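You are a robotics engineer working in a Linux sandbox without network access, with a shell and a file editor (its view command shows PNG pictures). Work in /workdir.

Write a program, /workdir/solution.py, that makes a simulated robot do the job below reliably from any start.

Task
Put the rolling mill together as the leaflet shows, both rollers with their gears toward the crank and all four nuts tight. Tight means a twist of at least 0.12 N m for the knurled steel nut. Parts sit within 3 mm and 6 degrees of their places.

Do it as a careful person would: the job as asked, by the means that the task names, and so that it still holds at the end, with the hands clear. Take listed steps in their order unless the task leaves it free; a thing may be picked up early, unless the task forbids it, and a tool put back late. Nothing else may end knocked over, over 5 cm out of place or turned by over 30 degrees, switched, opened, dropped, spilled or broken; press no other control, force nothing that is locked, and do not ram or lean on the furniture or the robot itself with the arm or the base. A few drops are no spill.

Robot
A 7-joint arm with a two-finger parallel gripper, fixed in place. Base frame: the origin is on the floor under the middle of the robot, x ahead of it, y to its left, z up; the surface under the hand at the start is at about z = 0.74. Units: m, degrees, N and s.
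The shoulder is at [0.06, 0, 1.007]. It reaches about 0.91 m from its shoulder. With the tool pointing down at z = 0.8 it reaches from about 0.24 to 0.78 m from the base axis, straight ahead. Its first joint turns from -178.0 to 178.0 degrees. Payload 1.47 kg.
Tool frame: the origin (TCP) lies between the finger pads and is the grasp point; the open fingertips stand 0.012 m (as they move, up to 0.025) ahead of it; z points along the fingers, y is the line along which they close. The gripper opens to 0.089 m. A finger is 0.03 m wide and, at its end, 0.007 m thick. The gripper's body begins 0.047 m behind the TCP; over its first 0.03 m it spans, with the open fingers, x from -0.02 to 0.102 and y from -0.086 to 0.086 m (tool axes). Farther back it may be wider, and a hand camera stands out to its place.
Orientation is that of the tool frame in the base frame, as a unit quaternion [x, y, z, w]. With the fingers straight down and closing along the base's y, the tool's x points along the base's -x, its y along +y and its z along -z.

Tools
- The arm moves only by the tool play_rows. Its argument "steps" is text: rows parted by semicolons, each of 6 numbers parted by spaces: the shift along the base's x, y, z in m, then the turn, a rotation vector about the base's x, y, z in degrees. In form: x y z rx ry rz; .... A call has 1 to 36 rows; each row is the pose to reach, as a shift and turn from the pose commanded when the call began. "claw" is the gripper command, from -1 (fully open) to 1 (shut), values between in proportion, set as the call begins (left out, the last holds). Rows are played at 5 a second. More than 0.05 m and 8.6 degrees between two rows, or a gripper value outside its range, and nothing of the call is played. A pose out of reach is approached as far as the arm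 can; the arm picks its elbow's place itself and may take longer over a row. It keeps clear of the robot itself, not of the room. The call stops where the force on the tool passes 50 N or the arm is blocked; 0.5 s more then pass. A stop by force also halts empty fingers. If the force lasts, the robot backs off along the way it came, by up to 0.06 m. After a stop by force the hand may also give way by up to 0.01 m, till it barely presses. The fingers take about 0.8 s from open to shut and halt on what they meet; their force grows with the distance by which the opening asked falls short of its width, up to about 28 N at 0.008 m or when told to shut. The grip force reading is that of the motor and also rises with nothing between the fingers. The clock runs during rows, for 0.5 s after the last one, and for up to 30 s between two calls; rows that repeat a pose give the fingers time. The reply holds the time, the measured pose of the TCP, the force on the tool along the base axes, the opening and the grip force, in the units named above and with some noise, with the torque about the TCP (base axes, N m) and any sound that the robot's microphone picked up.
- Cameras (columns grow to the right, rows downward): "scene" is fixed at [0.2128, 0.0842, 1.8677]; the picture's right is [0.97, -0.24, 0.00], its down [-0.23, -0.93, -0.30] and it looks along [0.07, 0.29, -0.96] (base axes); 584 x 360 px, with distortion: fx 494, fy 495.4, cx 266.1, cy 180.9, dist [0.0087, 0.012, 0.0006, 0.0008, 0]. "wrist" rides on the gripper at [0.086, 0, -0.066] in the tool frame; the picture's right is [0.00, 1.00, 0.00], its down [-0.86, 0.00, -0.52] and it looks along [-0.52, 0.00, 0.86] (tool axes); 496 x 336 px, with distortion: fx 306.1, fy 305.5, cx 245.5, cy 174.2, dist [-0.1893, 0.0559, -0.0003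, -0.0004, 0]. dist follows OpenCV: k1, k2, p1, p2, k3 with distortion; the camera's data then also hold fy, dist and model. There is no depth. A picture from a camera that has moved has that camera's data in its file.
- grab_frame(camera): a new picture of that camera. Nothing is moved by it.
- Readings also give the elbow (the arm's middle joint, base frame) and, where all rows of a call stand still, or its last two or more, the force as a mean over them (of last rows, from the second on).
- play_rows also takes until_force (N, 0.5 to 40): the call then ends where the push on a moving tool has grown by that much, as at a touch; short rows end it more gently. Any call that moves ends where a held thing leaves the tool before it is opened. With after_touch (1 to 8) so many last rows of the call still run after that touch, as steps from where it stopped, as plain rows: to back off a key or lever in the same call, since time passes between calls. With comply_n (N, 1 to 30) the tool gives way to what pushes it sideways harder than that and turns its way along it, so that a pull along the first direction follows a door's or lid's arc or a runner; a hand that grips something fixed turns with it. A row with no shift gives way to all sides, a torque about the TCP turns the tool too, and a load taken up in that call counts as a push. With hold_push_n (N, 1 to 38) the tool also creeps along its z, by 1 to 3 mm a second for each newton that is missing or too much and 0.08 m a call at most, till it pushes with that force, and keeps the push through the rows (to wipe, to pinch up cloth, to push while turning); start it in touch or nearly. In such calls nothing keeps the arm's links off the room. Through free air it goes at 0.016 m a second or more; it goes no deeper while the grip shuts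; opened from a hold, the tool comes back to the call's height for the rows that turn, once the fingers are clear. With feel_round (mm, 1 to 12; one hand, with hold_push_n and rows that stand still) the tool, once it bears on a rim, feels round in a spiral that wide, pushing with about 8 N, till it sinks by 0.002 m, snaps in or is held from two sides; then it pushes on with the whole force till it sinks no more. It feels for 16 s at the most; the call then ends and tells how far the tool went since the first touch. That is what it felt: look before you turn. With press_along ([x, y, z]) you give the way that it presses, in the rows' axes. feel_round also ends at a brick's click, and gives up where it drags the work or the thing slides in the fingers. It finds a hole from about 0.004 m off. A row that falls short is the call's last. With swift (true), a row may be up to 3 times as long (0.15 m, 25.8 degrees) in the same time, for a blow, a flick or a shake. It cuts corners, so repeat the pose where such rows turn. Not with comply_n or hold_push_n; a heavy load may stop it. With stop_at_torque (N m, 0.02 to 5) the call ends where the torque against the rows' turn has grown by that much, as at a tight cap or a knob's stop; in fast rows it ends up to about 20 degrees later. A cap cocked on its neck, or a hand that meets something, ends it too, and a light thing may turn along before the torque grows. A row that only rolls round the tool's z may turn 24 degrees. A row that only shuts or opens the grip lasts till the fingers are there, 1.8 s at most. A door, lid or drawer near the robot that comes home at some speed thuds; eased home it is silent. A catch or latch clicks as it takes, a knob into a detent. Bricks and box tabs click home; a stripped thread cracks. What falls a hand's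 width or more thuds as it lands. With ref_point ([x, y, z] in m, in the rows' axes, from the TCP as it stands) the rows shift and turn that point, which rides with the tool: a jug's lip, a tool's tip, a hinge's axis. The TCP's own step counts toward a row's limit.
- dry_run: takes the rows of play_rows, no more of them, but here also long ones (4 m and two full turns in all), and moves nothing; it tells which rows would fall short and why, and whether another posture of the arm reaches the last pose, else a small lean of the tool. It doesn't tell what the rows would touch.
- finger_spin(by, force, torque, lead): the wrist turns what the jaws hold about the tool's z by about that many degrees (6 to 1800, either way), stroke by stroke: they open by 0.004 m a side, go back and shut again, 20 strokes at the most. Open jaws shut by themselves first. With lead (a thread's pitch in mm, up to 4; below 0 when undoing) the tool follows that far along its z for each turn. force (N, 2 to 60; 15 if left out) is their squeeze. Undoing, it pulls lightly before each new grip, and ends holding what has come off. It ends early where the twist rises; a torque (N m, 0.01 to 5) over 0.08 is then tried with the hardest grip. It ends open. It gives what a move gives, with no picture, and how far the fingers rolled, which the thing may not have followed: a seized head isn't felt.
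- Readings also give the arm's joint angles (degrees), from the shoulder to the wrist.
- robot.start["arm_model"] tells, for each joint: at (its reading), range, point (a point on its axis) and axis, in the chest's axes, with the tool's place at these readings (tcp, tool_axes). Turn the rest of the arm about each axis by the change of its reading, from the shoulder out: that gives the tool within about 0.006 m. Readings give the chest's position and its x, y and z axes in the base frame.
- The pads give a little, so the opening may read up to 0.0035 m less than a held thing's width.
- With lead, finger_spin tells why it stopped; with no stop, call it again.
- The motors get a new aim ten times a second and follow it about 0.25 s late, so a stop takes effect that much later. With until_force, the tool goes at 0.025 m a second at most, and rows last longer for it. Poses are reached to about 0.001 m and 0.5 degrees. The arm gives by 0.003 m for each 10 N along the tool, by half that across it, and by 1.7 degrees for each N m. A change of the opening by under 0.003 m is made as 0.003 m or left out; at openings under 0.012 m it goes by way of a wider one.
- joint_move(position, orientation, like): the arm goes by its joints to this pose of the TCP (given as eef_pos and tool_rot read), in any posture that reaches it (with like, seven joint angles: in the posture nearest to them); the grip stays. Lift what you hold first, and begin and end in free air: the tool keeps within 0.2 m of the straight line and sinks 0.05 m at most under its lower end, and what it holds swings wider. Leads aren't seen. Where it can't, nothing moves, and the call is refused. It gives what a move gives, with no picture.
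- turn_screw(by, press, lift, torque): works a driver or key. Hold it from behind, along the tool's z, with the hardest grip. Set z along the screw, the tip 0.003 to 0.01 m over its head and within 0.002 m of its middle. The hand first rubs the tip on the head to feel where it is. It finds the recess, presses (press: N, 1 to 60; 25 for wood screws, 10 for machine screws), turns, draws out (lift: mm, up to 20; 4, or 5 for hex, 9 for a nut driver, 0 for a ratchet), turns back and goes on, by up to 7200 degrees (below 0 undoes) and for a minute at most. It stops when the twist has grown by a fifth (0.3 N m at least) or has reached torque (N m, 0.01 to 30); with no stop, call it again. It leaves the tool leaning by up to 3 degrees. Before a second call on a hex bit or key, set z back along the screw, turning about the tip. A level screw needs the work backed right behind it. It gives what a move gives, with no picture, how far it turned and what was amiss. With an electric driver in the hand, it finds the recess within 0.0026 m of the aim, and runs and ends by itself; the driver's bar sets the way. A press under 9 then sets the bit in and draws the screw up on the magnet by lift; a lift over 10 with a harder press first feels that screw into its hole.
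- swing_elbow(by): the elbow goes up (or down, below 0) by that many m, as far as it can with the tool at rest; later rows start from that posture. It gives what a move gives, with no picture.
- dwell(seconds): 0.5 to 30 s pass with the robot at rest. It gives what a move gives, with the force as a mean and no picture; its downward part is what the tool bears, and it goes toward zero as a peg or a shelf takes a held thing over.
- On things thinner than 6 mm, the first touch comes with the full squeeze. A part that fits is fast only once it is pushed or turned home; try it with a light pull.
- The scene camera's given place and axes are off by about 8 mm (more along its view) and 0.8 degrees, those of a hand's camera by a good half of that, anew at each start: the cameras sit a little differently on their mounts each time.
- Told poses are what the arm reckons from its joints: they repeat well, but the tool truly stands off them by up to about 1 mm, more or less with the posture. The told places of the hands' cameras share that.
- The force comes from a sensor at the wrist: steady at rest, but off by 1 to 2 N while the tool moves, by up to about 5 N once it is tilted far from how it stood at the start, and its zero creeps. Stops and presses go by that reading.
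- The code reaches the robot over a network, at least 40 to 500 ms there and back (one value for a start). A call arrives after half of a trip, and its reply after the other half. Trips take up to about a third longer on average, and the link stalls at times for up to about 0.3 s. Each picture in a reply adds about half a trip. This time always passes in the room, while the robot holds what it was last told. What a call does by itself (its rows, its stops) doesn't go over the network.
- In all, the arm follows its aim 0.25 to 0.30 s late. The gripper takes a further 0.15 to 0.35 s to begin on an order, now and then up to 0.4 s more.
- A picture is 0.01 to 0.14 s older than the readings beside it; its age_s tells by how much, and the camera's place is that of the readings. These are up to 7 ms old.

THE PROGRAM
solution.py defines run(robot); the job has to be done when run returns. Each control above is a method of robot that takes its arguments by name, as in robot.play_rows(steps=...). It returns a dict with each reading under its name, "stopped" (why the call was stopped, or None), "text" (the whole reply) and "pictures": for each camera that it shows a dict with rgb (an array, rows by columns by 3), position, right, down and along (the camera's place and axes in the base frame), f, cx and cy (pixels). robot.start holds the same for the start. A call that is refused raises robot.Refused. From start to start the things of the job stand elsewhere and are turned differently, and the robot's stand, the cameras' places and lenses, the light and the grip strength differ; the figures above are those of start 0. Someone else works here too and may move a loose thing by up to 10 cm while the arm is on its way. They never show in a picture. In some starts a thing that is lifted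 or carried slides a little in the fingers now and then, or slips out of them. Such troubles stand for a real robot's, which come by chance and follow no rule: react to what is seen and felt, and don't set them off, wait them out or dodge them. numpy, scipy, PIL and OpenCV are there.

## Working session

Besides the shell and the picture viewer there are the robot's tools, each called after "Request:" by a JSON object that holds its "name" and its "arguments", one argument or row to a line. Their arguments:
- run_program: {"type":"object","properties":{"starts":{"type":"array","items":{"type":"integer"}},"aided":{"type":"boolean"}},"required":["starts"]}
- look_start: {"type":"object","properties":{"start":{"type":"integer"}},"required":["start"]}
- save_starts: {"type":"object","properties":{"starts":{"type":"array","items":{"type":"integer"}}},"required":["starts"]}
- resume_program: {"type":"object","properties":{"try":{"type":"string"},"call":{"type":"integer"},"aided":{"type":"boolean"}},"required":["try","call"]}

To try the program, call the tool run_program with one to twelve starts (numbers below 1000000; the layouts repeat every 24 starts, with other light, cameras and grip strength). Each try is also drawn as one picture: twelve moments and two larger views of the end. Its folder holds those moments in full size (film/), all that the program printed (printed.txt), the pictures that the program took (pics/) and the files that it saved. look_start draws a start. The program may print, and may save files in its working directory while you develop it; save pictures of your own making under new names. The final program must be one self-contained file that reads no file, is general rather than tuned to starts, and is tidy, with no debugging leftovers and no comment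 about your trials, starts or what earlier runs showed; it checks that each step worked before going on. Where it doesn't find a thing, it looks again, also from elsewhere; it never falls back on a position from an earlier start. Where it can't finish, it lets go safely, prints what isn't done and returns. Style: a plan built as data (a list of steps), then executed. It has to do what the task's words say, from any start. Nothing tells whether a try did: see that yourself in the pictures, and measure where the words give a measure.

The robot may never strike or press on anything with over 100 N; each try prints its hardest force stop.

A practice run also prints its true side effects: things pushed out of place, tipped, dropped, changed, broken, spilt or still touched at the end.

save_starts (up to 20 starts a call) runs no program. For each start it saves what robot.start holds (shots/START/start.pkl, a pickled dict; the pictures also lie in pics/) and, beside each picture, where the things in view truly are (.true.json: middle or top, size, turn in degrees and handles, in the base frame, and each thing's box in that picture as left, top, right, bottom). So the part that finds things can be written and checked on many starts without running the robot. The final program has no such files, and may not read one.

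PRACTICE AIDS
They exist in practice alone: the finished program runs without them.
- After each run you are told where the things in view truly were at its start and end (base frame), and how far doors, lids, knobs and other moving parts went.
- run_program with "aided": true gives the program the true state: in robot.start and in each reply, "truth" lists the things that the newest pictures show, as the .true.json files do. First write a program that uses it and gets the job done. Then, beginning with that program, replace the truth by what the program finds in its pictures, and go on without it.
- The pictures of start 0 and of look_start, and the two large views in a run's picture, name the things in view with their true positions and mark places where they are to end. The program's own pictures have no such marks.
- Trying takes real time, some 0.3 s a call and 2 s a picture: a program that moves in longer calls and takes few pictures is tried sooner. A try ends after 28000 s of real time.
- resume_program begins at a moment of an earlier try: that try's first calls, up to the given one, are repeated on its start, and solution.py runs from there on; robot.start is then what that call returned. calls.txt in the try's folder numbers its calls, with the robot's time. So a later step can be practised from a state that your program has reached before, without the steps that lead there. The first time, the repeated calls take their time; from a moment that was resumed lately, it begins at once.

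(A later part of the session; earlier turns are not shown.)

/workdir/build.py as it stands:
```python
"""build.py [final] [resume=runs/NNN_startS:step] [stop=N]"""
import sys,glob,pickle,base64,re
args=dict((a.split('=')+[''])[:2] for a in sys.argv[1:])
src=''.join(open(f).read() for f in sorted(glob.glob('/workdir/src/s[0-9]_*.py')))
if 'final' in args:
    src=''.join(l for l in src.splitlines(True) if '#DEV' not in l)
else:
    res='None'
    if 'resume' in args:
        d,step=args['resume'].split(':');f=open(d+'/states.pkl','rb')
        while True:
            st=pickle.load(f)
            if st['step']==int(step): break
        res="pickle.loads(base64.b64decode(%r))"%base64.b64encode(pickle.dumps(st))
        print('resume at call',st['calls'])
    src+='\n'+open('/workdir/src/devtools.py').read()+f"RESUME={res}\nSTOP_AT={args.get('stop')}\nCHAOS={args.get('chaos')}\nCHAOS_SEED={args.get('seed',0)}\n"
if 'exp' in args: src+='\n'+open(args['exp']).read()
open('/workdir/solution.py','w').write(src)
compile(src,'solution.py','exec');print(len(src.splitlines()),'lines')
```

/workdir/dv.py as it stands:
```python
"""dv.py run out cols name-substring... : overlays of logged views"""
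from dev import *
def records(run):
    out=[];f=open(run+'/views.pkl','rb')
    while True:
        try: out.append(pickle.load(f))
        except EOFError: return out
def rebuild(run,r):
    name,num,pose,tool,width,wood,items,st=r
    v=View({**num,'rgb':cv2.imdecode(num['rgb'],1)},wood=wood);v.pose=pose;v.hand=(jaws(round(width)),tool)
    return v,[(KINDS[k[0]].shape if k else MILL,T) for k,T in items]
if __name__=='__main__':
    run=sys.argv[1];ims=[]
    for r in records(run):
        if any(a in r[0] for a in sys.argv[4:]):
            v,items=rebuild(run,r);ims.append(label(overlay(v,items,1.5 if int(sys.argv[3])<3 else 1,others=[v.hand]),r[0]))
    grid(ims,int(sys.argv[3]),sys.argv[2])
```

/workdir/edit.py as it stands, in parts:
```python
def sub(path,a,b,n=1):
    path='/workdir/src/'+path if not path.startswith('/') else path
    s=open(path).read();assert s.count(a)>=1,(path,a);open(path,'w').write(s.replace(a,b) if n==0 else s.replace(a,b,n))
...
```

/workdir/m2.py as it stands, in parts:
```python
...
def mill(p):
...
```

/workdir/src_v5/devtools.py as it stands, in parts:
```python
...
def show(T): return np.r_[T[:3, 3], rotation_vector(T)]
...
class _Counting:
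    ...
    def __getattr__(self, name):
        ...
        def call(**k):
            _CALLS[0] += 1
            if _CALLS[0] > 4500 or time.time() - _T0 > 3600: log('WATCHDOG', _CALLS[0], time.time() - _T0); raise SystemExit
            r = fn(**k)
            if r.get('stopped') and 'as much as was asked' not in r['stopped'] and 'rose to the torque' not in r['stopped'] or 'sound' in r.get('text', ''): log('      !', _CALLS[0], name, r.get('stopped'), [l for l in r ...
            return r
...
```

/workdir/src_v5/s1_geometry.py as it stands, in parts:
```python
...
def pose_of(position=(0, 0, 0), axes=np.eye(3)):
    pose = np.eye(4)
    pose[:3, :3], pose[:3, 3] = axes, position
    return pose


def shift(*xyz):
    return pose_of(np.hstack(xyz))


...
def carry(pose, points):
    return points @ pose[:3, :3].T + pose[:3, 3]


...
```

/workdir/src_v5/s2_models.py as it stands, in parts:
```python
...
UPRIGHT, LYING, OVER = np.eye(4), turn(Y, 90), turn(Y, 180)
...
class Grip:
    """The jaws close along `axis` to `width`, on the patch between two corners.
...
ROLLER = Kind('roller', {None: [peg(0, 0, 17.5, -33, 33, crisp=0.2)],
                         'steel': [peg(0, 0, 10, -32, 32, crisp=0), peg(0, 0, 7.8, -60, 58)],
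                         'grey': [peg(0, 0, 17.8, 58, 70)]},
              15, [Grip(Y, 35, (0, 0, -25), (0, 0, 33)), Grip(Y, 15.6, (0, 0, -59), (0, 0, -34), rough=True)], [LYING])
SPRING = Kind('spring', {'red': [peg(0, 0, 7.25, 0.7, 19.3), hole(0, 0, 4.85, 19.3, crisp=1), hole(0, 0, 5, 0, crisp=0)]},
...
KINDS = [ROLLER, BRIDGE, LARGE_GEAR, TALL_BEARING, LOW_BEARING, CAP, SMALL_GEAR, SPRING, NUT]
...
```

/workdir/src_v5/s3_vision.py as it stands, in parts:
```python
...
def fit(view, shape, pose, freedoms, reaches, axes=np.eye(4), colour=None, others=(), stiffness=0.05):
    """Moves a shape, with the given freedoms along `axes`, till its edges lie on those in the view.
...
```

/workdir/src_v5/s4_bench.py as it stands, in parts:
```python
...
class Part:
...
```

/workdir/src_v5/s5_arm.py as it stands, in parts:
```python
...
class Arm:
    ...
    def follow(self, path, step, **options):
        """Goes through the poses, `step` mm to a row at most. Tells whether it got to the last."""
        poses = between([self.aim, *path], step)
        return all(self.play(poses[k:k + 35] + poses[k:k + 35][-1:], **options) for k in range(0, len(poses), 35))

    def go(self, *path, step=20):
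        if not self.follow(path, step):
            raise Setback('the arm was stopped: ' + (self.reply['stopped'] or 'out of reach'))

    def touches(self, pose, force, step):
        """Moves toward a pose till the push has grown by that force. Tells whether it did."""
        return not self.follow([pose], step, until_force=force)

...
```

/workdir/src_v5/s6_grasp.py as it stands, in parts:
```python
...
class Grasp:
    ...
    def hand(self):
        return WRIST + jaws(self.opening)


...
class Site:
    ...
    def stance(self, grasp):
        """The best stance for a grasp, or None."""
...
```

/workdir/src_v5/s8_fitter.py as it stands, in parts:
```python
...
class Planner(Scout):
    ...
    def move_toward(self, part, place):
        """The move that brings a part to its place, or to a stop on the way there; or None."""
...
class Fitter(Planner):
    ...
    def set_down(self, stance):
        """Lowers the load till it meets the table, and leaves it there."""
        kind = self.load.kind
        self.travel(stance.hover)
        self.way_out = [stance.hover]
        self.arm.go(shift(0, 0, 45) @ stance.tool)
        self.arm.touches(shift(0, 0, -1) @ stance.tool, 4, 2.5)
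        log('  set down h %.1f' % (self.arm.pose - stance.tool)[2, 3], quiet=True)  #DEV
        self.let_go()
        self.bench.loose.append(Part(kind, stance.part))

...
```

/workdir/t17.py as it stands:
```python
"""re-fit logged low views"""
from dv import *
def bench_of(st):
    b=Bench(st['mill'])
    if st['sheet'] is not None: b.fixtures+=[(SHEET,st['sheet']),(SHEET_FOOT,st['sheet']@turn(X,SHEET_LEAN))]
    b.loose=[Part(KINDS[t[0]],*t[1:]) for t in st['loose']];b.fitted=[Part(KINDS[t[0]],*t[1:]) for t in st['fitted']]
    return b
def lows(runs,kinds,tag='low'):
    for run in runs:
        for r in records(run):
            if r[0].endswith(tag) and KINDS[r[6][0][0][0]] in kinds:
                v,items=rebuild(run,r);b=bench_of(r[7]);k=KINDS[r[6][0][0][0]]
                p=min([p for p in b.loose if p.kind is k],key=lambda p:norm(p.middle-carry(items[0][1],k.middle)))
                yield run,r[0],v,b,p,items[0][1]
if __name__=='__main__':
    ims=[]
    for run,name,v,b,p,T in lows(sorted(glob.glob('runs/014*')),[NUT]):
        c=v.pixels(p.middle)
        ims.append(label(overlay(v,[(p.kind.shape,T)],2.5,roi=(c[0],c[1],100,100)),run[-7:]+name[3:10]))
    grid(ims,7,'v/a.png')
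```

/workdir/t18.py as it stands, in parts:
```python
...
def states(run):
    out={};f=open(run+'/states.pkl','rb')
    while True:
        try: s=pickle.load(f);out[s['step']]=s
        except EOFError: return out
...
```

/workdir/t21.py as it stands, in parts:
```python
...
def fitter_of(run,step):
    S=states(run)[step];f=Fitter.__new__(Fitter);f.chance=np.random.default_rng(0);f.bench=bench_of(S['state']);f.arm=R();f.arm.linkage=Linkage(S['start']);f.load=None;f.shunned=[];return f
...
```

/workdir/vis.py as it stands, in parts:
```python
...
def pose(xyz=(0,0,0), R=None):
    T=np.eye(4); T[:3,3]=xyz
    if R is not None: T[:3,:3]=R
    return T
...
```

View /workdir/runs/020_start6/film.png

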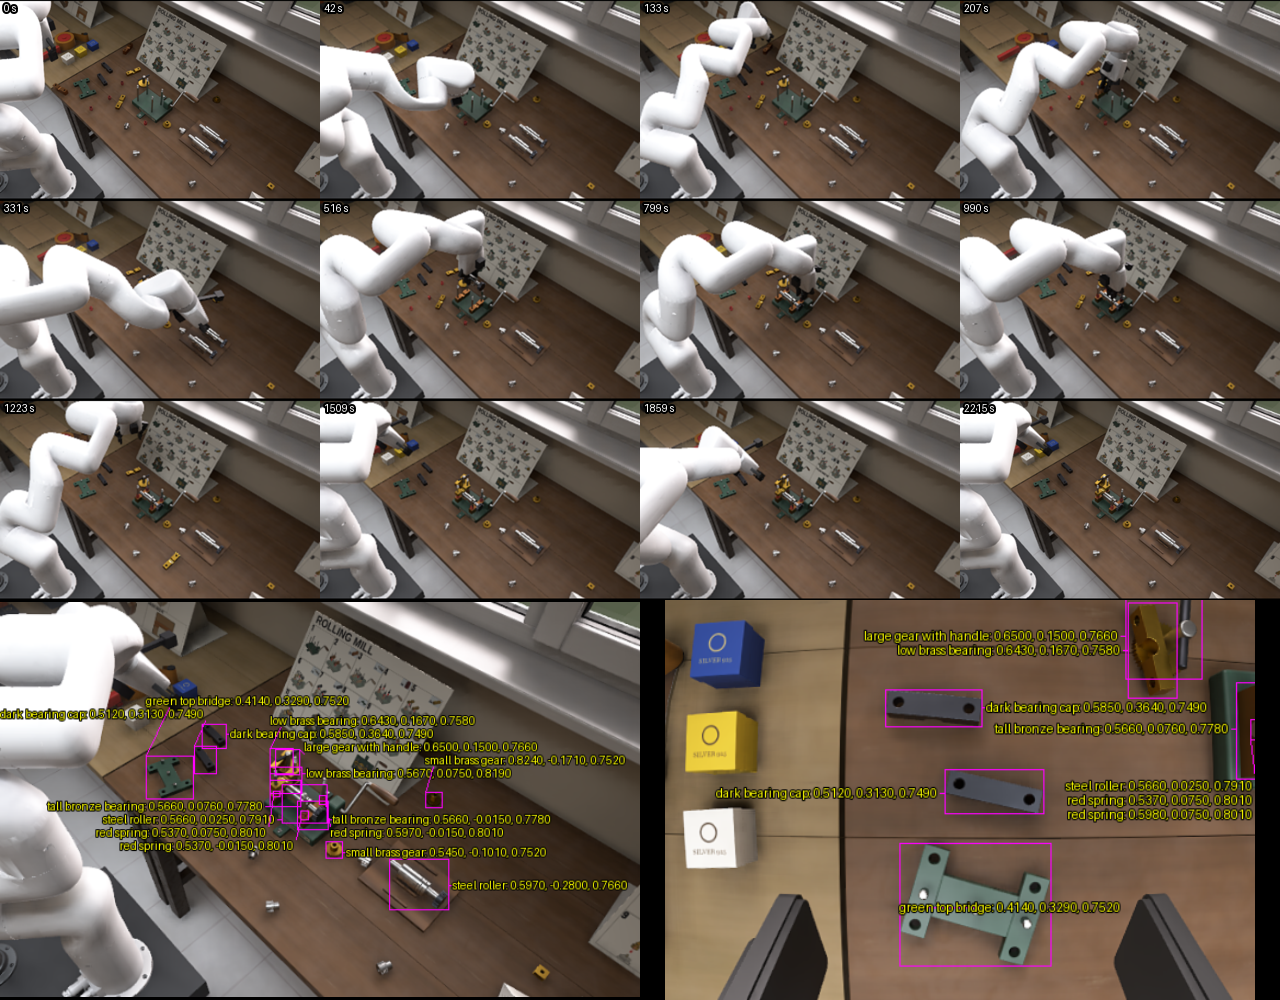

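```bash
cd /workdir && python dv.py runs/020_start6 v/a.png 4 04_018 04_019 04_020 04_021 09_075 09_076 09_077 09_078; grep -n "lower" runs/020_start6/log.txt | sed -n '/53.7/,+8p' | cut -c1-120
```

```text
306:  lower touch h 53.7 entry 60 F [0.8 0.2 0.3] aim [0. 0.] off [ 0.23 -0.22]
307:  lower free h 37.8 entry 60 F [0.2 0.  0.2] aim [0. 0.] off [ 0.43 -0.02]
308:  lower touch h 9.8 entry 60 F [ 0.  -0.2  1.9] aim [0. 0.] off [1.53 0.18]
309:  lower touch h 10.1 entry 60 F [ 0.1 -0.2  1.4] aim [0. 0.] off [2.03 0.18]
310:  lower touch h 10.0 entry 60 F [-0.7 -0.2  1.8] aim [0.4 0. ] off [1.93 0.58]
311:  lower touch h 10.0 entry 60 F [0.4 0.  1.6] aim [0.12 0.38] off [1.73 0.68]
312:  lower touch h 9.7 entry 60 F [-0.3 -0.1  1.6] aim [-0.32  0.24] off [1.93 0.58]
313:  lower touch h 10.0 entry 60 F [-0.8 -0.2  1.4] aim [-0.32 -0.24] off [ 1.93 -0.42]
314:  lower touch h 10.0 entry 60 F [-0.9  0.1  1.2] aim [ 0.12 -0.38] off [ 1.73 -0.52]
```

View /workdir/v/a.png

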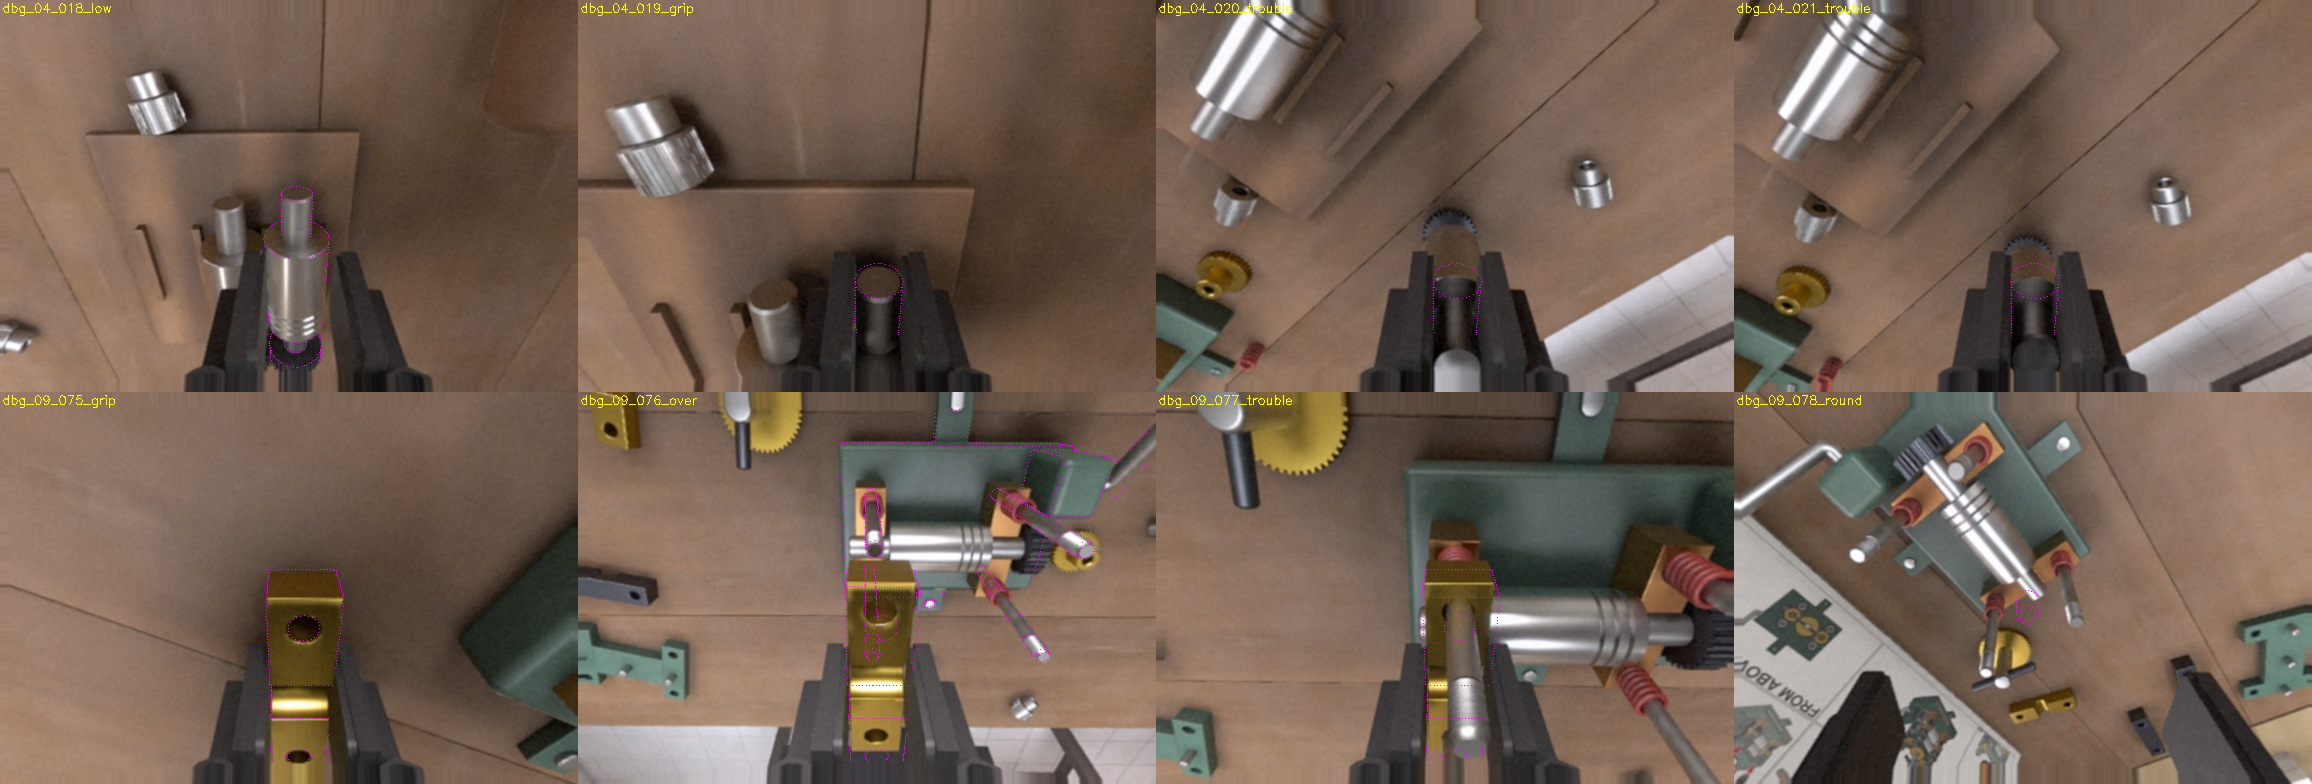

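```bash
cd /workdir && cat > t38.py <<'EOF'
"""multi-start slide check on logged grip/over pairs"""
from t18 import *
def seen(view,kind,T,offs):
    tool=view.hand[1];sight=carry(T,kind.middle)-view.pose[:3,3]
    axes=pose_of(axes=Rotation.align_vectors([tool[:3,1],sight],[Y,Z],[np.inf,1])[0].as_matrix())
    out=[]
    for o in offs:
        p,s=fit(view,kind.shape,shift(o*axes[:3,0])@T,'xb',(8,6,4,3,2,1.5),axes,None,[view.hand])
        out.append((s,(carry(p,kind.middle)-carry(T,kind.middle))@axes[:3,0],show(inv(tool)@p@inv(inv(tool)@T))[4]))
    return np.array(out)
n=0
for run in sys.argv[1:]:
    g=None
    for r in records(run):
        if r[0].endswith('grip'): g=r
        if r[0].endswith('over'):
            kind=KINDS[r[6][0][0][0]];a=seen(rebuild(run,g)[0],kind,g[6][0][1],[0])[0];b=seen(rebuild(run,r)[0],kind,r[6][0][1],[0,-4,4,-8,8]);n+=1
            k=b[:,0].argmax()
            if abs(b[k,1]-b[0,1])>1.5 or abs(b[0,1]-a[1])>2 or b[0,0]<a[0]-.2: print(run[5:],r[0][4:10],kind.name,'grip',a,'local',b[0],'best',b[k])
print(n)
EOF
python t38.py runs/019* > v/t38a.txt & python t38.py runs/020* runs/015_start{6,8,11} > v/t38b.txt; wait; cat v/t38a.txt v/t38b.txt
```

```text
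019_start10 15_098 nut grip [0.86 0.07 0.11] local [ 0.64  0.34 -2.61] best [ 0.69  4.84 15.65]
019_start10 16_109 nut grip [0.76 0.21 1.27] local [ 0.58  0.36 -2.51] best [ 0.72  4.85 15.59]
019_start9 16_126 nut grip [ 0.77  0.19 -0.33] local [ 0.64  0.33 -3.48] best [ 0.68  4.11 12.01]
76
020_start2 06_038 spring grip [ 0.7  -0.48  6.93] local [0.48 0.82 4.58] best [0.54 3.69 4.53]
020_start3 20_186 small gear grip [ 0.52 -0.06 -2.44] local [0.46 0.05 1.7 ] best [  0.46   7.49 -10.64]
020_start6 09_076 low bearing grip [0.63 0.   0.02] local [ 0.27  0.01 -1.2 ] best [ 0.42  7.67 -0.91]
015_start6 21_128 large gear grip [ 0.5  -0.    0.05] local [ 0.51 -0.03  0.77] best [0.51 3.69 0.09]
015_start8 15_073 nut grip [ 0.88 -0.6  -3.84] local [  0.46  -3.41 -18.3 ] best [ 0.78  0.25 -3.18]
015_start8 16_078 nut grip [ 0.71 -0.46 -3.11] local [ 0.45  0.48 -2.56] best [ 0.7   3.98 11.89]
015_start8 17_083 nut grip [ 0.72 -0.06 -0.36] local [ 0.49  0.24 -2.32] best [ 0.49  0.24 -2.32]
015_start8 18_088 nut grip [ 0.7   0.22 -0.2 ] local [ 0.48  0.63 -2.81] best [ 0.75  4.19 11.75]
015_start11 13_060 bearing cap grip [ 0.78 -0.    0.04] local [0.68 2.03 0.58] best [0.68 2.03 0.58]
015_start11 14_066 bridge grip [ 0.63 -0.01 -1.29] local [ 0.39  1.32 -4.58] best [0.45 3.48 0.77]
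015_start11 15_079 nut grip [0.82 0.34 1.05] local [0.46 1.51 0.68] best [ 0.65  4.37 12.71]
015_start11 18_097 nut grip [0.71 0.54 0.32] local [ 0.5   0.69 -2.78] best [ 0.74  4.47 12.72]
166
```

```bash
cd /workdir && python - <<'EOF'
from edit import *
sub('s2_models.py',"Grip(Y, 15.6, (0, 0, -59), (0, 0, -34), rough=True)]","Grip(Z, 66, (9, -6, 0), (17, 6, 0))]")
sub('s8_fitter.py',"        self.arm.go(shift(0, 0, 45) @ stance.tool)\n","        self.arm.touches(shift(0, 0, 20) @ stance.tool, 8, 5)\n")
sub('s5_arm.py',"""        if not self.follow(path, step):
""","""        if not self.follow(path, step) and (self.reply['stopped'] or norm((self.pose - path[-1])[:3, 3]) > 3):
""")
EOF
cat > t39.py <<'EOF'
from t21 import *
f=fitter_of('runs/020_start6',4);b=f.bench
b.loose=[p for p in b.loose if p.kind is not ROLLER]
for dy,dx in((36,0),(38,5),(36,-12)):
    P=[Part(ROLLER,b.mill@shift(300,67,25)@LYING),Part(ROLLER,b.mill@shift(300+dx,67-dy,25)@LYING)];b.loose+=P
    for p in P:
        t=time.time();m=f.move_toward(p,b.mill@shift(0,0,50)@LYING)
        print(m and (m.target.role,m.grasp.width,m.grasp.opening,show(m.grasp.tool),m.grasp.cost,m.source.stance(m.grasp).cost,m.target.stance(m.grasp).cost),time.time()-t)
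    b.loose=b.loose[:-2]
EOF
python t39.py; python - <<'EOF'
from t18 import *
st=states('runs/020_start6')[10]['state'];b=bench_of(st)
for p in b.loose: print(p.kind.name,p.middle,round(p.score,2))
EOF
```

```text
('stop', 66, 85.8, array([ 28.14,   8.74,  -0.  ,  80.93, -46.72, -46.72]), np.float64(5.290887440196866), np.float64(0.028991749134414477), np.float64(0.139036323032119)) 14.459351062774658
('stop', 66, 85.8, array([ 28.14,   8.74,  -0.  ,  80.93, -46.72, -46.72]), np.float64(5.290887440196866), np.float64(0.03228212011486444), np.float64(0.139036323032119)) 11.662660360336304
('stop', 66, 85.8, array([ 28.14,   8.74,  -0.  ,  80.93, -46.72, -46.72]), np.float64(5.290887440196866), np.float64(0.028991749134414477), np.float64(0.139036323032119)) 9.332255125045776
('stop', 66, 85.8, array([ 28.14,   8.74,  -0.  ,  80.93, -46.72, -46.72]), np.float64(5.290887440196866), np.float64(0.033464830890597826), np.float64(0.139036323032119)) 10.796496868133545
('stop', 66, 85.8, array([ 28.14,   8.74,  -0.  ,  80.93, -46.72, -46.72]), np.float64(5.290887440196866), np.float64(0.028991749134414477), np.float64(0.139036323032119)) 12.233206748962402
('stop', 66, 85.8, array([ 28.14,  -8.74,   0.  ,  52.38, -90.73, -90.73]), np.float64(5.290887440196865), np.float64(0.029358096008687384), np.float64(0.14462746441702376)) 10.937209606170654
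nut [917.01 302.98 749.86] 0.58
small gear [ 821.98 -171.01  751.26] 0.94
small gear [ 544.09 -100.95  751.26] 0.97
large gear [648.69 150.42 765.01] 0.87
bridge [412.96 328.3  751.26] 0.91
bearing cap [584.16 363.42 748.27] 0.96
bearing cap [511.24 312.71 748.27] 0.91
nut [408.48  13.7  749.86] 0.89
roller [ 597.17 -280.06  764.56] 0.79
nut [ 350.05 -108.9   749.86] 0.93
nut [ 414.48 -344.53  749.86] 0.9
nut [ 566.95 -169.07  749.86] 0.96
```

```bash
cd /workdir && sed -i 's/time.time() - _T0 > 3600/time.time() - _T0 > 4200/' src/devtools.py && python build.py && rm -rf src_v5 && cp -r src src_v5
```

```text
1745 lines
```

Request:
{"name": "run_program", "arguments": {
  "starts": [48,49,51,52,53,54,56,59]
}}

```text
start 48: the program ran to its end; ended at 1216 s after 668 calls; force stops 0; side effects: none; picture: runs/021_start48/film.png
truly, at the start (base frame, m): tall bronze bearing middle [0.004, 0.476, 0.753], turned 43.0 degrees; low brass bearing middle [0.285, 0.698, 0.748], turned -160.0 degrees; dark bearing cap middle [0.08, 0.607, 0.749], turned -3.0 degrees; tall bronze bearing middle [0.087, 0.487, 0.753], turned 13.0 degrees; low brass bearing middle [0.168, 0.445, 0.748], turned -36.0 degrees; dark bearing cap middle [0.309, 0.562, 0.749], turned -144.0 degrees; steel roller middle [0.626, 0.166, 0.765], turned 43.0 degrees; steel roller middle [0.678, 0.219, 0.765], turned 43.0 degrees; red spring middle [0.413, 0.552, 0.75], turned 142.0 degrees; red spring middle [0.351, 0.584, 0.75], turned -27.0 degrees; red spring middle [0.343, 0.447, 0.75], turned 171.0 degrees; red spring middle [0.353, 0.257, 0.75], turned 60.0 degrees; green top bridge middle [0.193, 0.344, 0.752], turned 133.0 degrees; small brass gear middle [0.7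, 0.353, 0.752], turned -141.0 degrees; small brass gear middle [0.544, 0.296, 0.752], turned 156.0 degrees; large gear with handle middle [0.654, 0.019, 0.766], turned -149.0 degrees
truly, at the end (base frame, m): tall bronze bearing middle [0.384, 0.419, 0.778], turned -45.0 degrees; low brass bearing middle [0.285, 0.698, 0.748], turned -160.0 degrees; dark bearing cap middle [0.08, 0.607, 0.749], turned -3.0 degrees; tall bronze bearing middle [0.087, 0.487, 0.753], turned 13.0 degrees; low brass bearing middle [0.168, 0.445, 0.748], turned -36.0 degrees; dark bearing cap middle [0.309, 0.562, 0.749], turned -144.0 degrees; steel roller middle [0.626, 0.166, 0.765], turned 43.0 degrees; steel roller middle [0.678, 0.219, 0.765], turned 43.0 degrees; red spring middle [0.413, 0.552, 0.75], turned 142.0 degrees; red spring middle [0.351, 0.584, 0.75], turned -27.0 degrees; red spring middle [0.343, 0.447, 0.75], turned 171.0 degrees; red spring middle [0.353, 0.257, 0.75], turned 60.0 degrees; green top bridge middle [0.193, 0.344, 0.752], turned 133.0 degrees; small brass gear middle [0.7, 0.353, 0.752], turned -141.0 degrees; small brass gear middle [0.544, 0.296, 0.752], turned 156.0 degrees; large gear with handle middle [0.654, 0.019, 0.766], turned -149.0 degrees
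spot_mill 0.653593897819519
spot_mill 0.7974596619606018
mill [415.01 387.54 739.76   0.     0.   -45.28] share 0.92 views 8 mount [ 0.62 -0.43  3.99 -0.12  0.55  0.41]
mill [415.06 387.54 739.55   0.     0.   -45.04] share 0.91 views 10 mount [ 0.28 -0.24  4.21 -0.07  0.63  0.18]
parts [2, 1, 1, 2, 2, 2, 2, 4, 4]
Trying to fit a tall bearing: there is no tall bearing that the hand can bring to its place.
Trying to fit a tall bearing: there is no tall bearing that the hand can bring to its place.
Trying to fit a tall bearing: there is no tall bearing that the hand can bring to its place.
Trying to fit a tall bearing: there is no tall bearing that the hand can bring to its place.
Trying to fit a tall bearing: there is no tall bearing that the hand can bring to its place.
Trying to fit a tall bearing: there is no tall bearing that the hand can bring to its place.
Trying to fit a tall bearing: there is no tall bearing that the hand can bring to its place.
Trying to fit a tall bearing: there is no tall bearing that the hand can bring to its place.
Not done: fit a tall bearing; lay in the lower roller; fit a spring; fit a spring; fit a spring; fit a spring; fit a low bearing; fit a low bearing; lay in the upper roller; fit a bearing cap; fit a bearing cap; fit the bridge; screw on a nut; screw on a nut; screw on a nut; screw on a nut; fit a small gear; fit a small gear; fit the large gear.

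start 49: the program ran to its end; ended at 2744 s after 1137 calls; force stops 0; side effects: none; picture: runs/021_start49/film.png
truly, at the start (base frame, m): tall bronze bearing middle [0.126, 0.39, 0.753], turned 24.0 degrees; low brass bearing middle [0.304, 0.303, 0.748], turned -53.0 degrees; dark bearing cap middle [0.088, 0.501, 0.749], turned 2.0 degrees; tall bronze bearing middle [0.419, 0.479, 0.753], turned 37.0 degrees; low brass bearing middle [0.505, 0.495, 0.748], turned -140.0 degrees; dark bearing cap middle [0.189, 0.441, 0.749], turned -177.0 degrees; steel roller middle [0.696, 0.096, 0.765], turned 43.0 degrees; steel roller middle [0.749, 0.148, 0.765], turned 43.0 degrees; red spring middle [0.384, 0.353, 0.75], turned 39.0 degrees; red spring middle [0.302, 0.377, 0.75], turned 140.0 degrees; red spring middle [0.437, 0.389, 0.75], turned 102.0 degrees; red spring middle [0.221, 0.31, 0.75], turned -44.0 degrees; green top bridge middle [0.385, 0.162, 0.752], turned -132.0 degrees; small brass gear middle [0.627, 0.339, 0.752], turned -64.0 degrees; small brass gear middle [0.511, 0.195, 0.752], turned 172.0 degrees; large gear with handle middle [0.52, 0.047, 0.766], turned -180.0 degrees
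truly, at the end (base frame, m): tall bronze bearing middle [0.517, 0.284, 0.778], turned -45.0 degrees; low brass bearing middle [0.518, 0.284, 0.819], turned -45.0 degrees; dark bearing cap middle [0.517, 0.284, 0.836], turned -45.0 degrees; tall bronze bearing middle [0.453, 0.348, 0.778], turned -45.0 degrees; low brass bearing middle [0.453, 0.348, 0.819], turned 135.0 degrees; dark bearing cap middle [0.454, 0.348, 0.836], turned 135.0 degrees; steel roller middle [0.489, 0.312, 0.827], turned -138.0 degrees; steel roller middle [0.489, 0.313, 0.791], turned -136.0 degrees; red spring middle [0.432, 0.326, 0.801], turned 106.0 degrees; red spring middle [0.475, 0.369, 0.801], turned 25.0 degrees; red spring middle [0.496, 0.262, 0.801], turned -60.0 degrees; green top bridge middle [0.486, 0.316, 0.857], turned 135.0 degrees; small brass gear middle [0.454, 0.347, 0.869], turned -139.0 degrees; small brass gear middle [0.517, 0.284, 0.869], turned -34.0 degrees; large gear with handle middle [0.486, 0.315, 0.883], turned 135.0 degrees; knurled steel nut middle [0.475, 0.369, 0.871], turned 135.0 degrees
spot_mill 0.6837581396102905
spot_mill 0.8407005667686462
mill [484.67 315.39 739.65   0.     0.   -44.9 ] share 0.92 views 8 mount [ 3.4  -0.98 -3.54 -0.01  0.12 -0.29]
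mill [484.63 315.39 739.71   0.     0.   -44.96] share 0.91 views 10 mount [ 3.66 -0.58 -3.54  0.06  0.06 -0.23]
parts [2, 1, 1, 2, 2, 2, 2, 4, 4]
The rolling mill is together.

start 51: the program ran to its end; ended at 2657 s after 1099 calls; force stops 0; side effects: none; picture: runs/021_start51/film.png
truly, at the start (base frame, m): tall bronze bearing middle [0.536, 0.261, 0.753], turned -119.0 degrees; low brass bearing middle [0.509, 0.149, 0.748], turned 79.0 degrees; dark bearing cap middle [0.603, 0.145, 0.749], turned -147.0 degrees; tall bronze bearing middle [0.433, 0.286, 0.753], turned -143.0 degrees; low brass bearing middle [0.365, 0.21, 0.748], turned -175.0 degrees; dark bearing cap middle [0.407, 0.116, 0.749], turned -96.0 degrees; steel roller middle [0.51, -0.375, 0.765], turned -2.0 degrees; steel roller middle [0.584, -0.375, 0.765], turned -2.0 degrees; red spring middle [0.653, 0.057, 0.75], turned 1.0 degrees; red spring middle [0.428, 0.168, 0.75], turned 14.0 degrees; red spring middle [0.545, 0.012, 0.75], turned -118.0 degrees; red spring middle [0.539, 0.094, 0.75], turned 38.0 degrees; green top bridge middle [0.404, -0.003, 0.752], turned -64.0 degrees; small brass gear middle [0.417, -0.355, 0.752], turned -143.0 degrees; small brass gear middle [0.464, -0.22, 0.752], turned 23.0 degrees; large gear with handle middle [0.342, -0.187, 0.766], turned -126.0 degrees
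truly, at the end (base frame, m): tall bronze bearing middle [0.517, -0.024, 0.778], turned -90.0 degrees; low brass bearing middle [0.517, -0.024, 0.819], turned 90.0 degrees; dark bearing cap middle [0.517, -0.025, 0.836], turned -90.0 degrees; tall bronze bearing middle [0.517, -0.115, 0.778], turned 90.0 degrees; low brass bearing middle [0.517, -0.115, 0.819], turned 90.0 degrees; dark bearing cap middle [0.517, -0.115, 0.836], turned -90.0 degrees; steel roller middle [0.517, -0.075, 0.791], turned 179.0 degrees; steel roller middle [0.517, -0.075, 0.827], turned 177.0 degrees; red spring middle [0.487, -0.115, 0.801], turned -15.0 degrees; green top bridge middle [0.517, -0.07, 0.857], turned -90.0 degrees; small brass gear middle [0.517, -0.115, 0.869], turned -113.0 degrees; small brass gear middle [0.517, -0.025, 0.869], turned 37.0 degrees; large gear with handle middle [0.517, -0.07, 0.883], turned 90.0 degrees; knurled steel nut middle [0.547, -0.025, 0.871], turned 47.0 degrees; knurled steel nut middle [0.487, -0.025, 0.871], turned 10.0 degrees; knurled steel nut middle [0.487, -0.115, 0.871], turned 134.0 degrees
spot_mill 0.7950965166091919
spot_mill 0.8584603071212769
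mill [516.1  -70.47 739.76  -0.    -0.   -90.07] share 0.91 views 8 mount [ 3.16  1.46  4.17 -0.46  0.3   0.23]
mill [516.11 -70.42 739.73  -0.    -0.   -90.09] share 0.88 views 10 mount [ 3.42  1.71  3.96 -0.42  0.24  0.24]
parts [2, 1, 1, 2, 2, 2, 2, 4, 4]
The rolling mill is together.

start 52: the program ran to its end; ended at 3076 s after 1347 calls; force stops 0; side effects: none; picture: runs/021_start52/film.png
truly, at the start (base frame, m): tall bronze bearing middle [0.612, 0.177, 0.753], turned -178.0 degrees; low brass bearing middle [0.449, 0.212, 0.748], turned -32.0 degrees; dark bearing cap middle [0.308, 0.252, 0.749], turned -87.0 degrees; tall bronze bearing middle [0.489, 0.04, 0.753], turned -63.0 degrees; low brass bearing middle [0.607, 0.101, 0.748], turned 87.0 degrees; dark bearing cap middle [0.613, -0.065, 0.749], turned 36.0 degrees; steel roller middle [0.51, -0.425, 0.765], turned -2.0 degrees; steel roller middle [0.584, -0.425, 0.765], turned -2.0 degrees; red spring middle [0.419, 0.107, 0.75], turned 177.0 degrees; red spring middle [0.306, 0.054, 0.75], turned -22.0 degrees; red spring middle [0.531, -0.032, 0.75], turned 82.0 degrees; red spring middle [0.427, -0.079, 0.75], turned -116.0 degrees; green top bridge middle [0.355, -0.074, 0.752], turned -91.0 degrees; small brass gear middle [0.376, -0.458, 0.752], turned -161.0 degrees; small brass gear middle [0.353, -0.223, 0.752], turned 41.0 degrees; large gear with handle middle [0.521, -0.255, 0.766], turned 78.0 degrees
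truly, at the end (base frame, m): tall bronze bearing middle [0.518, -0.165, 0.778], turned 90.0 degrees; low brass bearing middle [0.518, -0.165, 0.819], turned 90.0 degrees; dark bearing cap middle [0.518, -0.165, 0.836], turned -90.0 degrees; tall bronze bearing middle [0.517, -0.074, 0.778], turned 90.0 degrees; low brass bearing middle [0.518, -0.074, 0.819], turned 90.0 degrees; dark bearing cap middle [0.518, -0.075, 0.836], turned 90.0 degrees; steel roller middle [0.518, -0.125, 0.827], turned 174.0 degrees; steel roller middle [0.518, -0.125, 0.791], turned 179.0 degrees; red spring middle [0.488, -0.165, 0.801], turned -161.0 degrees; green top bridge middle [0.518, -0.119, 0.857], turned -90.0 degrees; small brass gear middle [0.518, -0.165, 0.869], turned -116.0 degrees; small brass gear middle [0.518, -0.075, 0.869], turned 71.0 degrees; large gear with handle middle [0.518, -0.12, 0.883], turned 90.0 degrees; knurled steel nut middle [0.487, -0.165, 0.871], turned -15.0 degrees; knurled steel nut middle [0.487, -0.075, 0.871], turned 106.0 degrees; knurled steel nut middle [0.547, -0.075, 0.871], turned 90.0 degrees
spot_mill 0.8422905206680298
spot_mill 0.8920342326164246
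mill [ 517.15 -120.16  739.73   -0.     -0.    -90.13] share 0.91 views 8 mount [ 2.36  1.23  7.35 -0.    0.13  0.01]
mill [ 517.12 -120.12  739.48   -0.     -0.    -90.02] share 0.89 views 10 mount [ 2.21  1.47  7.36  0.07  0.17 -0.1 ]
parts [2, 1, 1, 2, 2, 2, 2, 4, 4]
Trying to fit a tall bearing: the jaws did not get the tall bearing.
Trying to fit a tall bearing: the arm was stopped: stopped in row 6: the held thing left the tool; the commanded pose is now the measured one.
Trying to fit a low bearing: the arm was stopped: stopped in row 10: the held thing left the tool; the commanded pose is now the measured one.
The rolling mill is together.

start 53: the program ran to its end; ended at 2096 s after 1068 calls; force stops 0; side effects: none; picture: runs/021_start53/film.png
truly, at the start (base frame, m): tall bronze bearing middle [0.207, 0.47, 0.753], turned 173.0 degrees; low brass bearing middle [0.462, 0.477, 0.748], turned 16.0 degrees; dark bearing cap middle [0.143, 0.53, 0.749], turned 143.0 degrees; tall bronze bearing middle [0.28, 0.533, 0.753], turned -144.0 degrees; low brass bearing middle [0.379, 0.577, 0.748], turned 48.0 degrees; dark bearing cap middle [0.343, 0.424, 0.749], turned 89.0 degrees; steel roller middle [0.661, 0.131, 0.765], turned 43.0 degrees; steel roller middle [0.713, 0.183, 0.765], turned 43.0 degrees; red spring middle [0.366, 0.508, 0.75], turned 159.0 degrees; red spring middle [0.298, 0.662, 0.75], turned 48.0 degrees; red spring middle [0.266, 0.438, 0.75], turned -62.0 degrees; red spring middle [0.075, 0.496, 0.75], turned 177.0 degrees; green top bridge middle [0.279, 0.318, 0.752], turned -98.0 degrees; small brass gear middle [0.715, 0.0, 0.752], turned -58.0 degrees; small brass gear middle [0.527, 0.258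, 0.752], turned 141.0 degrees; large gear with handle middle [0.457, 0.208, 0.766], turned 105.0 degrees
truly, at the end (base frame, m): tall bronze bearing middle [0.482, 0.319, 0.778], turned -45.0 degrees; low brass bearing middle [0.462, 0.477, 0.748], turned 16.0 degrees; dark bearing cap middle [0.143, 0.53, 0.749], turned 143.0 degrees; tall bronze bearing middle [0.418, 0.384, 0.778], turned 135.0 degrees; low brass bearing middle [0.525, 0.079, 0.748], turned -90.0 degrees; dark bearing cap middle [0.343, 0.424, 0.749], turned 89.0 degrees; steel roller middle [0.661, 0.131, 0.765], turned 43.0 degrees; steel roller middle [0.454, 0.348, 0.791], turned 45.0 degrees; red spring middle [0.44, 0.405, 0.801], turned 166.0 degrees; red spring middle [0.358, 0.691, 0.747], turned -13.0 degrees; red spring middle [0.398, 0.363, 0.801], turned 114.0 degrees; green top bridge middle [0.279, 0.318, 0.752], turned -98.0 degrees; small brass gear middle [0.715, 0.0, 0.752], turned -58.0 degrees; small brass gear middle [0.527, 0.258, 0.752], turned 141.0 degrees; large gear with handle middle [0.457, 0.208, 0.766], turned 105.0 degrees; knurled steel nut middle [0.7, -0.062, 0.75], turned 3.0 degrees
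spot_mill 0.797189474105835
spot_mill 0.8429337739944458
mill [450.6  350.63 739.46   0.     0.   -44.98] share 0.91 views 8 mount [-0.72 -1.2  -2.47 -0.31  0.27 -0.4 ]
mill [450.64 350.68 739.5    0.     0.   -45.05] share 0.88 views 10 mount [-0.56 -0.98 -2.71 -0.29  0.24 -0.34]
parts [2, 1, 1, 2, 2, 2, 2, 4, 4]
Trying to fit a tall bearing: the arm was stopped: stopped in row 4: the held thing left the tool; the commanded pose is now the measured one.
Trying to fit a spring: the arm was stopped: the held thing left the tool; the commanded pose is now the measured one.
Trying to fit a spring: there is no spring that the hand can bring to its place.
Trying to fit a spring: there is no spring that the hand can bring to its place.
Trying to fit a spring: there is no spring that the hand can bring to its place.
Trying to fit a spring: there is no spring that the hand can bring to its place.
Trying to fit a spring: there is no spring that the hand can bring to its place.
Trying to fit a spring: there is no spring that the hand can bring to its place.
Trying to fit a spring: there is no spring that the hand can bring to its place.
Trying to fit a spring: there is no spring that the hand can bring to its place.
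Not done: fit a spring; fit a low bearing; fit a low bearing; lay in the upper roller; fit a bearing cap; fit a bearing cap; fit the bridge; screw on a nut; screw on a nut; screw on a nut; screw on a nut; fit a small gear; fit a small gear; fit the large gear.

start 54: the program ran to its end; ended at 2868 s after 1227 calls; force stops 0; side effects: none; picture: runs/021_start54/film.png
truly, at the start (base frame, m): tall bronze bearing middle [0.323, 0.399, 0.753], turned 12.0 degrees; low brass bearing middle [0.482, 0.137, 0.748], turned 117.0 degrees; dark bearing cap middle [0.585, 0.364, 0.749], turned 174.0 degrees; tall bronze bearing middle [0.768, 0.401, 0.753], turned 108.0 degrees; low brass bearing middle [0.665, 0.245, 0.748], turned -104.0 degrees; dark bearing cap middle [0.512, 0.313, 0.749], turned -12.0 degrees; steel roller middle [0.56, -0.275, 0.765], turned -2.0 degrees; steel roller middle [0.634, -0.275, 0.765], turned -2.0 degrees; red spring middle [0.461, 0.193, 0.75], turned 139.0 degrees; red spring middle [0.569, 0.223, 0.75], turned 145.0 degrees; red spring middle [0.481, -0.031, 0.75], turned 142.0 degrees; red spring middle [0.359, 0.202, 0.75], turned -178.0 degrees; green top bridge middle [0.414, 0.329, 0.752], turned -106.0 degrees; small brass gear middle [0.824, -0.171, 0.752], turned 64.0 degrees; small brass gear middle [0.545, -0.101, 0.752], turned 134.0 degrees; large gear with handle middle [0.65, 0.15, 0.766], turned 171.0 degrees
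truly, at the end (base frame, m): tall bronze bearing middle [0.567, -0.015, 0.778], turned -90.0 degrees; low brass bearing middle [0.568, 0.075, 0.819], turned 90.0 degrees; dark bearing cap middle [0.568, -0.015, 0.836], turned 91.0 degrees; tall bronze bearing middle [0.567, 0.076, 0.778], turned -90.0 degrees; low brass bearing middle [0.567, -0.016, 0.819], turned -90.0 degrees; dark bearing cap middle [0.568, 0.075, 0.836], turned -90.0 degrees; steel roller middle [0.568, 0.025, 0.827], turned 164.0 degrees; steel roller middle [0.567, 0.025, 0.791], turned 179.0 degrees; red spring middle [0.538, -0.015, 0.801], turned 145.0 degrees; green top bridge middle [0.568, 0.03, 0.857], turned -90.0 degrees; small brass gear middle [0.568, -0.015, 0.869], turned -148.0 degrees; small brass gear middle [0.567, 0.075, 0.869], turned -165.0 degrees; large gear with handle middle [0.568, 0.03, 0.883], turned -90.0 degrees; knurled steel nut middle [0.597, -0.015, 0.871], turned -60.0 degrees; knurled steel nut middle [0.537, -0.015, 0.871], turned 0.0 degrees; knurled steel nut middle [0.597, 0.075, 0.871], turned 75.0 degrees
spot_mill 0.6772907972335815
spot_mill 0.7957614660263062
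mill [567.03  29.8  739.78   0.     0.   -89.91] share 0.92 views 8 mount [-0.84 -2.48  8.36 -0.21  0.13  0.48]
mill [567.09  29.9  739.54   0.     0.   -89.96] share 0.92 views 10 mount [-0.46 -2.61  8.05 -0.25  0.05  0.51]
parts [2, 1, 1, 2, 2, 2, 2, 4, 4]
Trying to fit a tall bearing: there is no tall bearing that the hand can bring to its place.
The rolling mill is together.

start 56: the program ran to its end; ended at 3084 s after 1190 calls; force stops 0; side effects: none; picture: runs/021_start56/film.png
truly, at the start (base frame, m): tall bronze bearing middle [0.267, 0.509, 0.753], turned -1.0 degrees; low brass bearing middle [0.202, 0.416, 0.748], turned -128.0 degrees; dark bearing cap middle [0.22, 0.584, 0.749], turned 96.0 degrees; tall bronze bearing middle [0.547, 0.556, 0.753], turned 70.0 degrees; low brass bearing middle [0.371, 0.515, 0.748], turned 51.0 degrees; dark bearing cap middle [0.394, 0.67, 0.749], turned 142.0 degrees; steel roller middle [0.696, 0.237, 0.765], turned 43.0 degrees; steel roller middle [0.749, 0.289, 0.765], turned 43.0 degrees; red spring middle [0.452, 0.57, 0.75], turned 148.0 degrees; red spring middle [0.148, 0.65, 0.75], turned 97.0 degrees; red spring middle [0.295, 0.686, 0.75], turned -51.0 degrees; red spring middle [0.232, 0.703, 0.75], turned 98.0 degrees; green top bridge middle [0.36, 0.375, 0.752], turned -110.0 degrees; small brass gear middle [0.546, 0.144, 0.752], turned 127.0 degrees; small brass gear middle [0.659, 0.063, 0.752], turned 51.0 degrees; large gear with handle middle [0.566, 0.347, 0.766], turned 78.0 degrees
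truly, at the end (base frame, m): tall bronze bearing middle [0.518, 0.426, 0.778], turned -45.0 degrees; low brass bearing middle [0.518, 0.426, 0.819], turned 135.0 degrees; dark bearing cap middle [0.518, 0.427, 0.836], turned 135.0 degrees; tall bronze bearing middle [0.453, 0.49, 0.778], turned 135.0 degrees; low brass bearing middle [0.454, 0.49, 0.819], turned -45.0 degrees; dark bearing cap middle [0.454, 0.49, 0.836], turned 135.0 degrees; steel roller middle [0.489, 0.455, 0.827], turned -137.0 degrees; steel roller middle [0.489, 0.455, 0.791], turned -135.0 degrees; red spring middle [0.496, 0.405, 0.801], turned 71.0 degrees; green top bridge middle [0.485, 0.458, 0.857], turned -45.0 degrees; small brass gear middle [0.453, 0.49, 0.869], turned 157.0 degrees; small brass gear middle [0.517, 0.427, 0.869], turned 81.0 degrees; large gear with handle middle [0.485, 0.459, 0.883], turned 135.0 degrees; knurled steel nut middle [0.433, 0.468, 0.871], turned -151.0 degrees; knurled steel nut middle [0.539, 0.447, 0.871], turned 135.0 degrees; knurled steel nut middle [0.496, 0.405, 0.871], turned -166.0 degrees
spot_mill 0.7921237945556641
spot_mill 0.6813018918037415
mill [485.51 457.9  739.61   0.     0.   -44.91] share 0.92 views 8 mount [-3.87  4.39  9.98 -0.43  0.26 -0.35]
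mill [485.54 457.88 739.52   0.     0.   -44.99] share 0.90 views 10 mount [-3.61  4.6  10.08 -0.38  0.18 -0.28]
parts [2, 1, 1, 2, 2, 2, 2, 4, 4]
Trying to fit a bearing cap: the bearing cap is not where it was.
The rolling mill is together.

start 59: the program ran to its end; ended at 2993 s after 1399 calls; force stops 0; side effects: none; picture: runs/021_start59/film.png
truly, at the start (base frame, m): tall bronze bearing middle [0.723, 0.371, 0.753], turned 137.0 degrees; low brass bearing middle [0.554, 0.269, 0.748], turned -75.0 degrees; dark bearing cap middle [0.415, 0.24, 0.749], turned -61.0 degrees; tall bronze bearing middle [0.642, 0.251, 0.753], turned -148.0 degrees; low brass bearing middle [0.611, 0.132, 0.748], turned -43.0 degrees; dark bearing cap middle [0.486, 0.357, 0.749], turned -17.0 degrees; steel roller middle [0.51, -0.325, 0.765], turned -2.0 degrees; steel roller middle [0.584, -0.325, 0.765], turned -2.0 degrees; red spring middle [0.564, 0.218, 0.75], turned 7.0 degrees; red spring middle [0.335, -0.053, 0.75], turned 102.0 degrees; red spring middle [0.594, 0.07, 0.75], turned -172.0 degrees; red spring middle [0.547, 0.148, 0.75], turned 55.0 degrees; green top bridge middle [0.38, 0.125, 0.752], turned -141.0 degrees; small brass gear middle [0.616, -0.089, 0.752], turned -165.0 degrees; small brass gear middle [0.35, -0.253, 0.752], turned 13.0 degrees; large gear with handle middle [0.5, -0.152, 0.766], turned 110.0 degrees
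truly, at the end (base frame, m): tall bronze bearing middle [0.518, -0.065, 0.778], turned 90.0 degrees; low brass bearing middle [0.518, -0.065, 0.819], turned -90.0 degrees; dark bearing cap middle [0.518, 0.025, 0.836], turned -90.0 degrees; tall bronze bearing middle [0.517, 0.026, 0.778], turned -90.0 degrees; low brass bearing middle [0.518, 0.026, 0.819], turned -90.0 degrees; dark bearing cap middle [0.517, -0.065, 0.836], turned -90.0 degrees; steel roller middle [0.518, -0.025, 0.827], turned 9.0 degrees; steel roller middle [0.518, -0.025, 0.791], turned 179.0 degrees; red spring middle [0.487, -0.064, 0.801], turned -26.0 degrees; red spring middle [0.486, 0.025, 0.801], turned 116.0 degrees; green top bridge middle [0.518, -0.02, 0.857], turned 90.0 degrees; small brass gear middle [0.518, 0.025, 0.869], turned 135.0 degrees; small brass gear middle [0.518, -0.065, 0.869], turned 43.0 degrees; large gear with handle middle [0.518, -0.02, 0.883], turned 90.0 degrees; knurled steel nut middle [0.487, 0.025, 0.871], turned -1.0 degrees; knurled steel nut middle [0.547, -0.065, 0.871], turned 77.0 degrees
spot_mill 0.7829228639602661
spot_mill 0.9192911386489868
mill [517.25 -20.06 740.3    0.     0.   -89.85] share 0.92 views 8 mount [ 0.39 -3.5  -7.7  -0.19 -0.04  0.15]
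mill [517.3  -20.05 740.16   0.     0.   -89.97] share 0.89 views 10 mount [ 0.72 -3.33 -7.81 -0.16 -0.11  0.26]
parts [2, 1, 1, 2, 2, 2, 2, 4, 4]
Trying to fit a tall bearing: the jaws did not get the tall bearing.
Trying to fit a tall bearing: something is in the way of the tall bearing.
Trying to fit a tall bearing: something is in the way of the tall bearing.
Trying to screw on a nut: the nut slid in the jaws.
The rolling mill is together.
```

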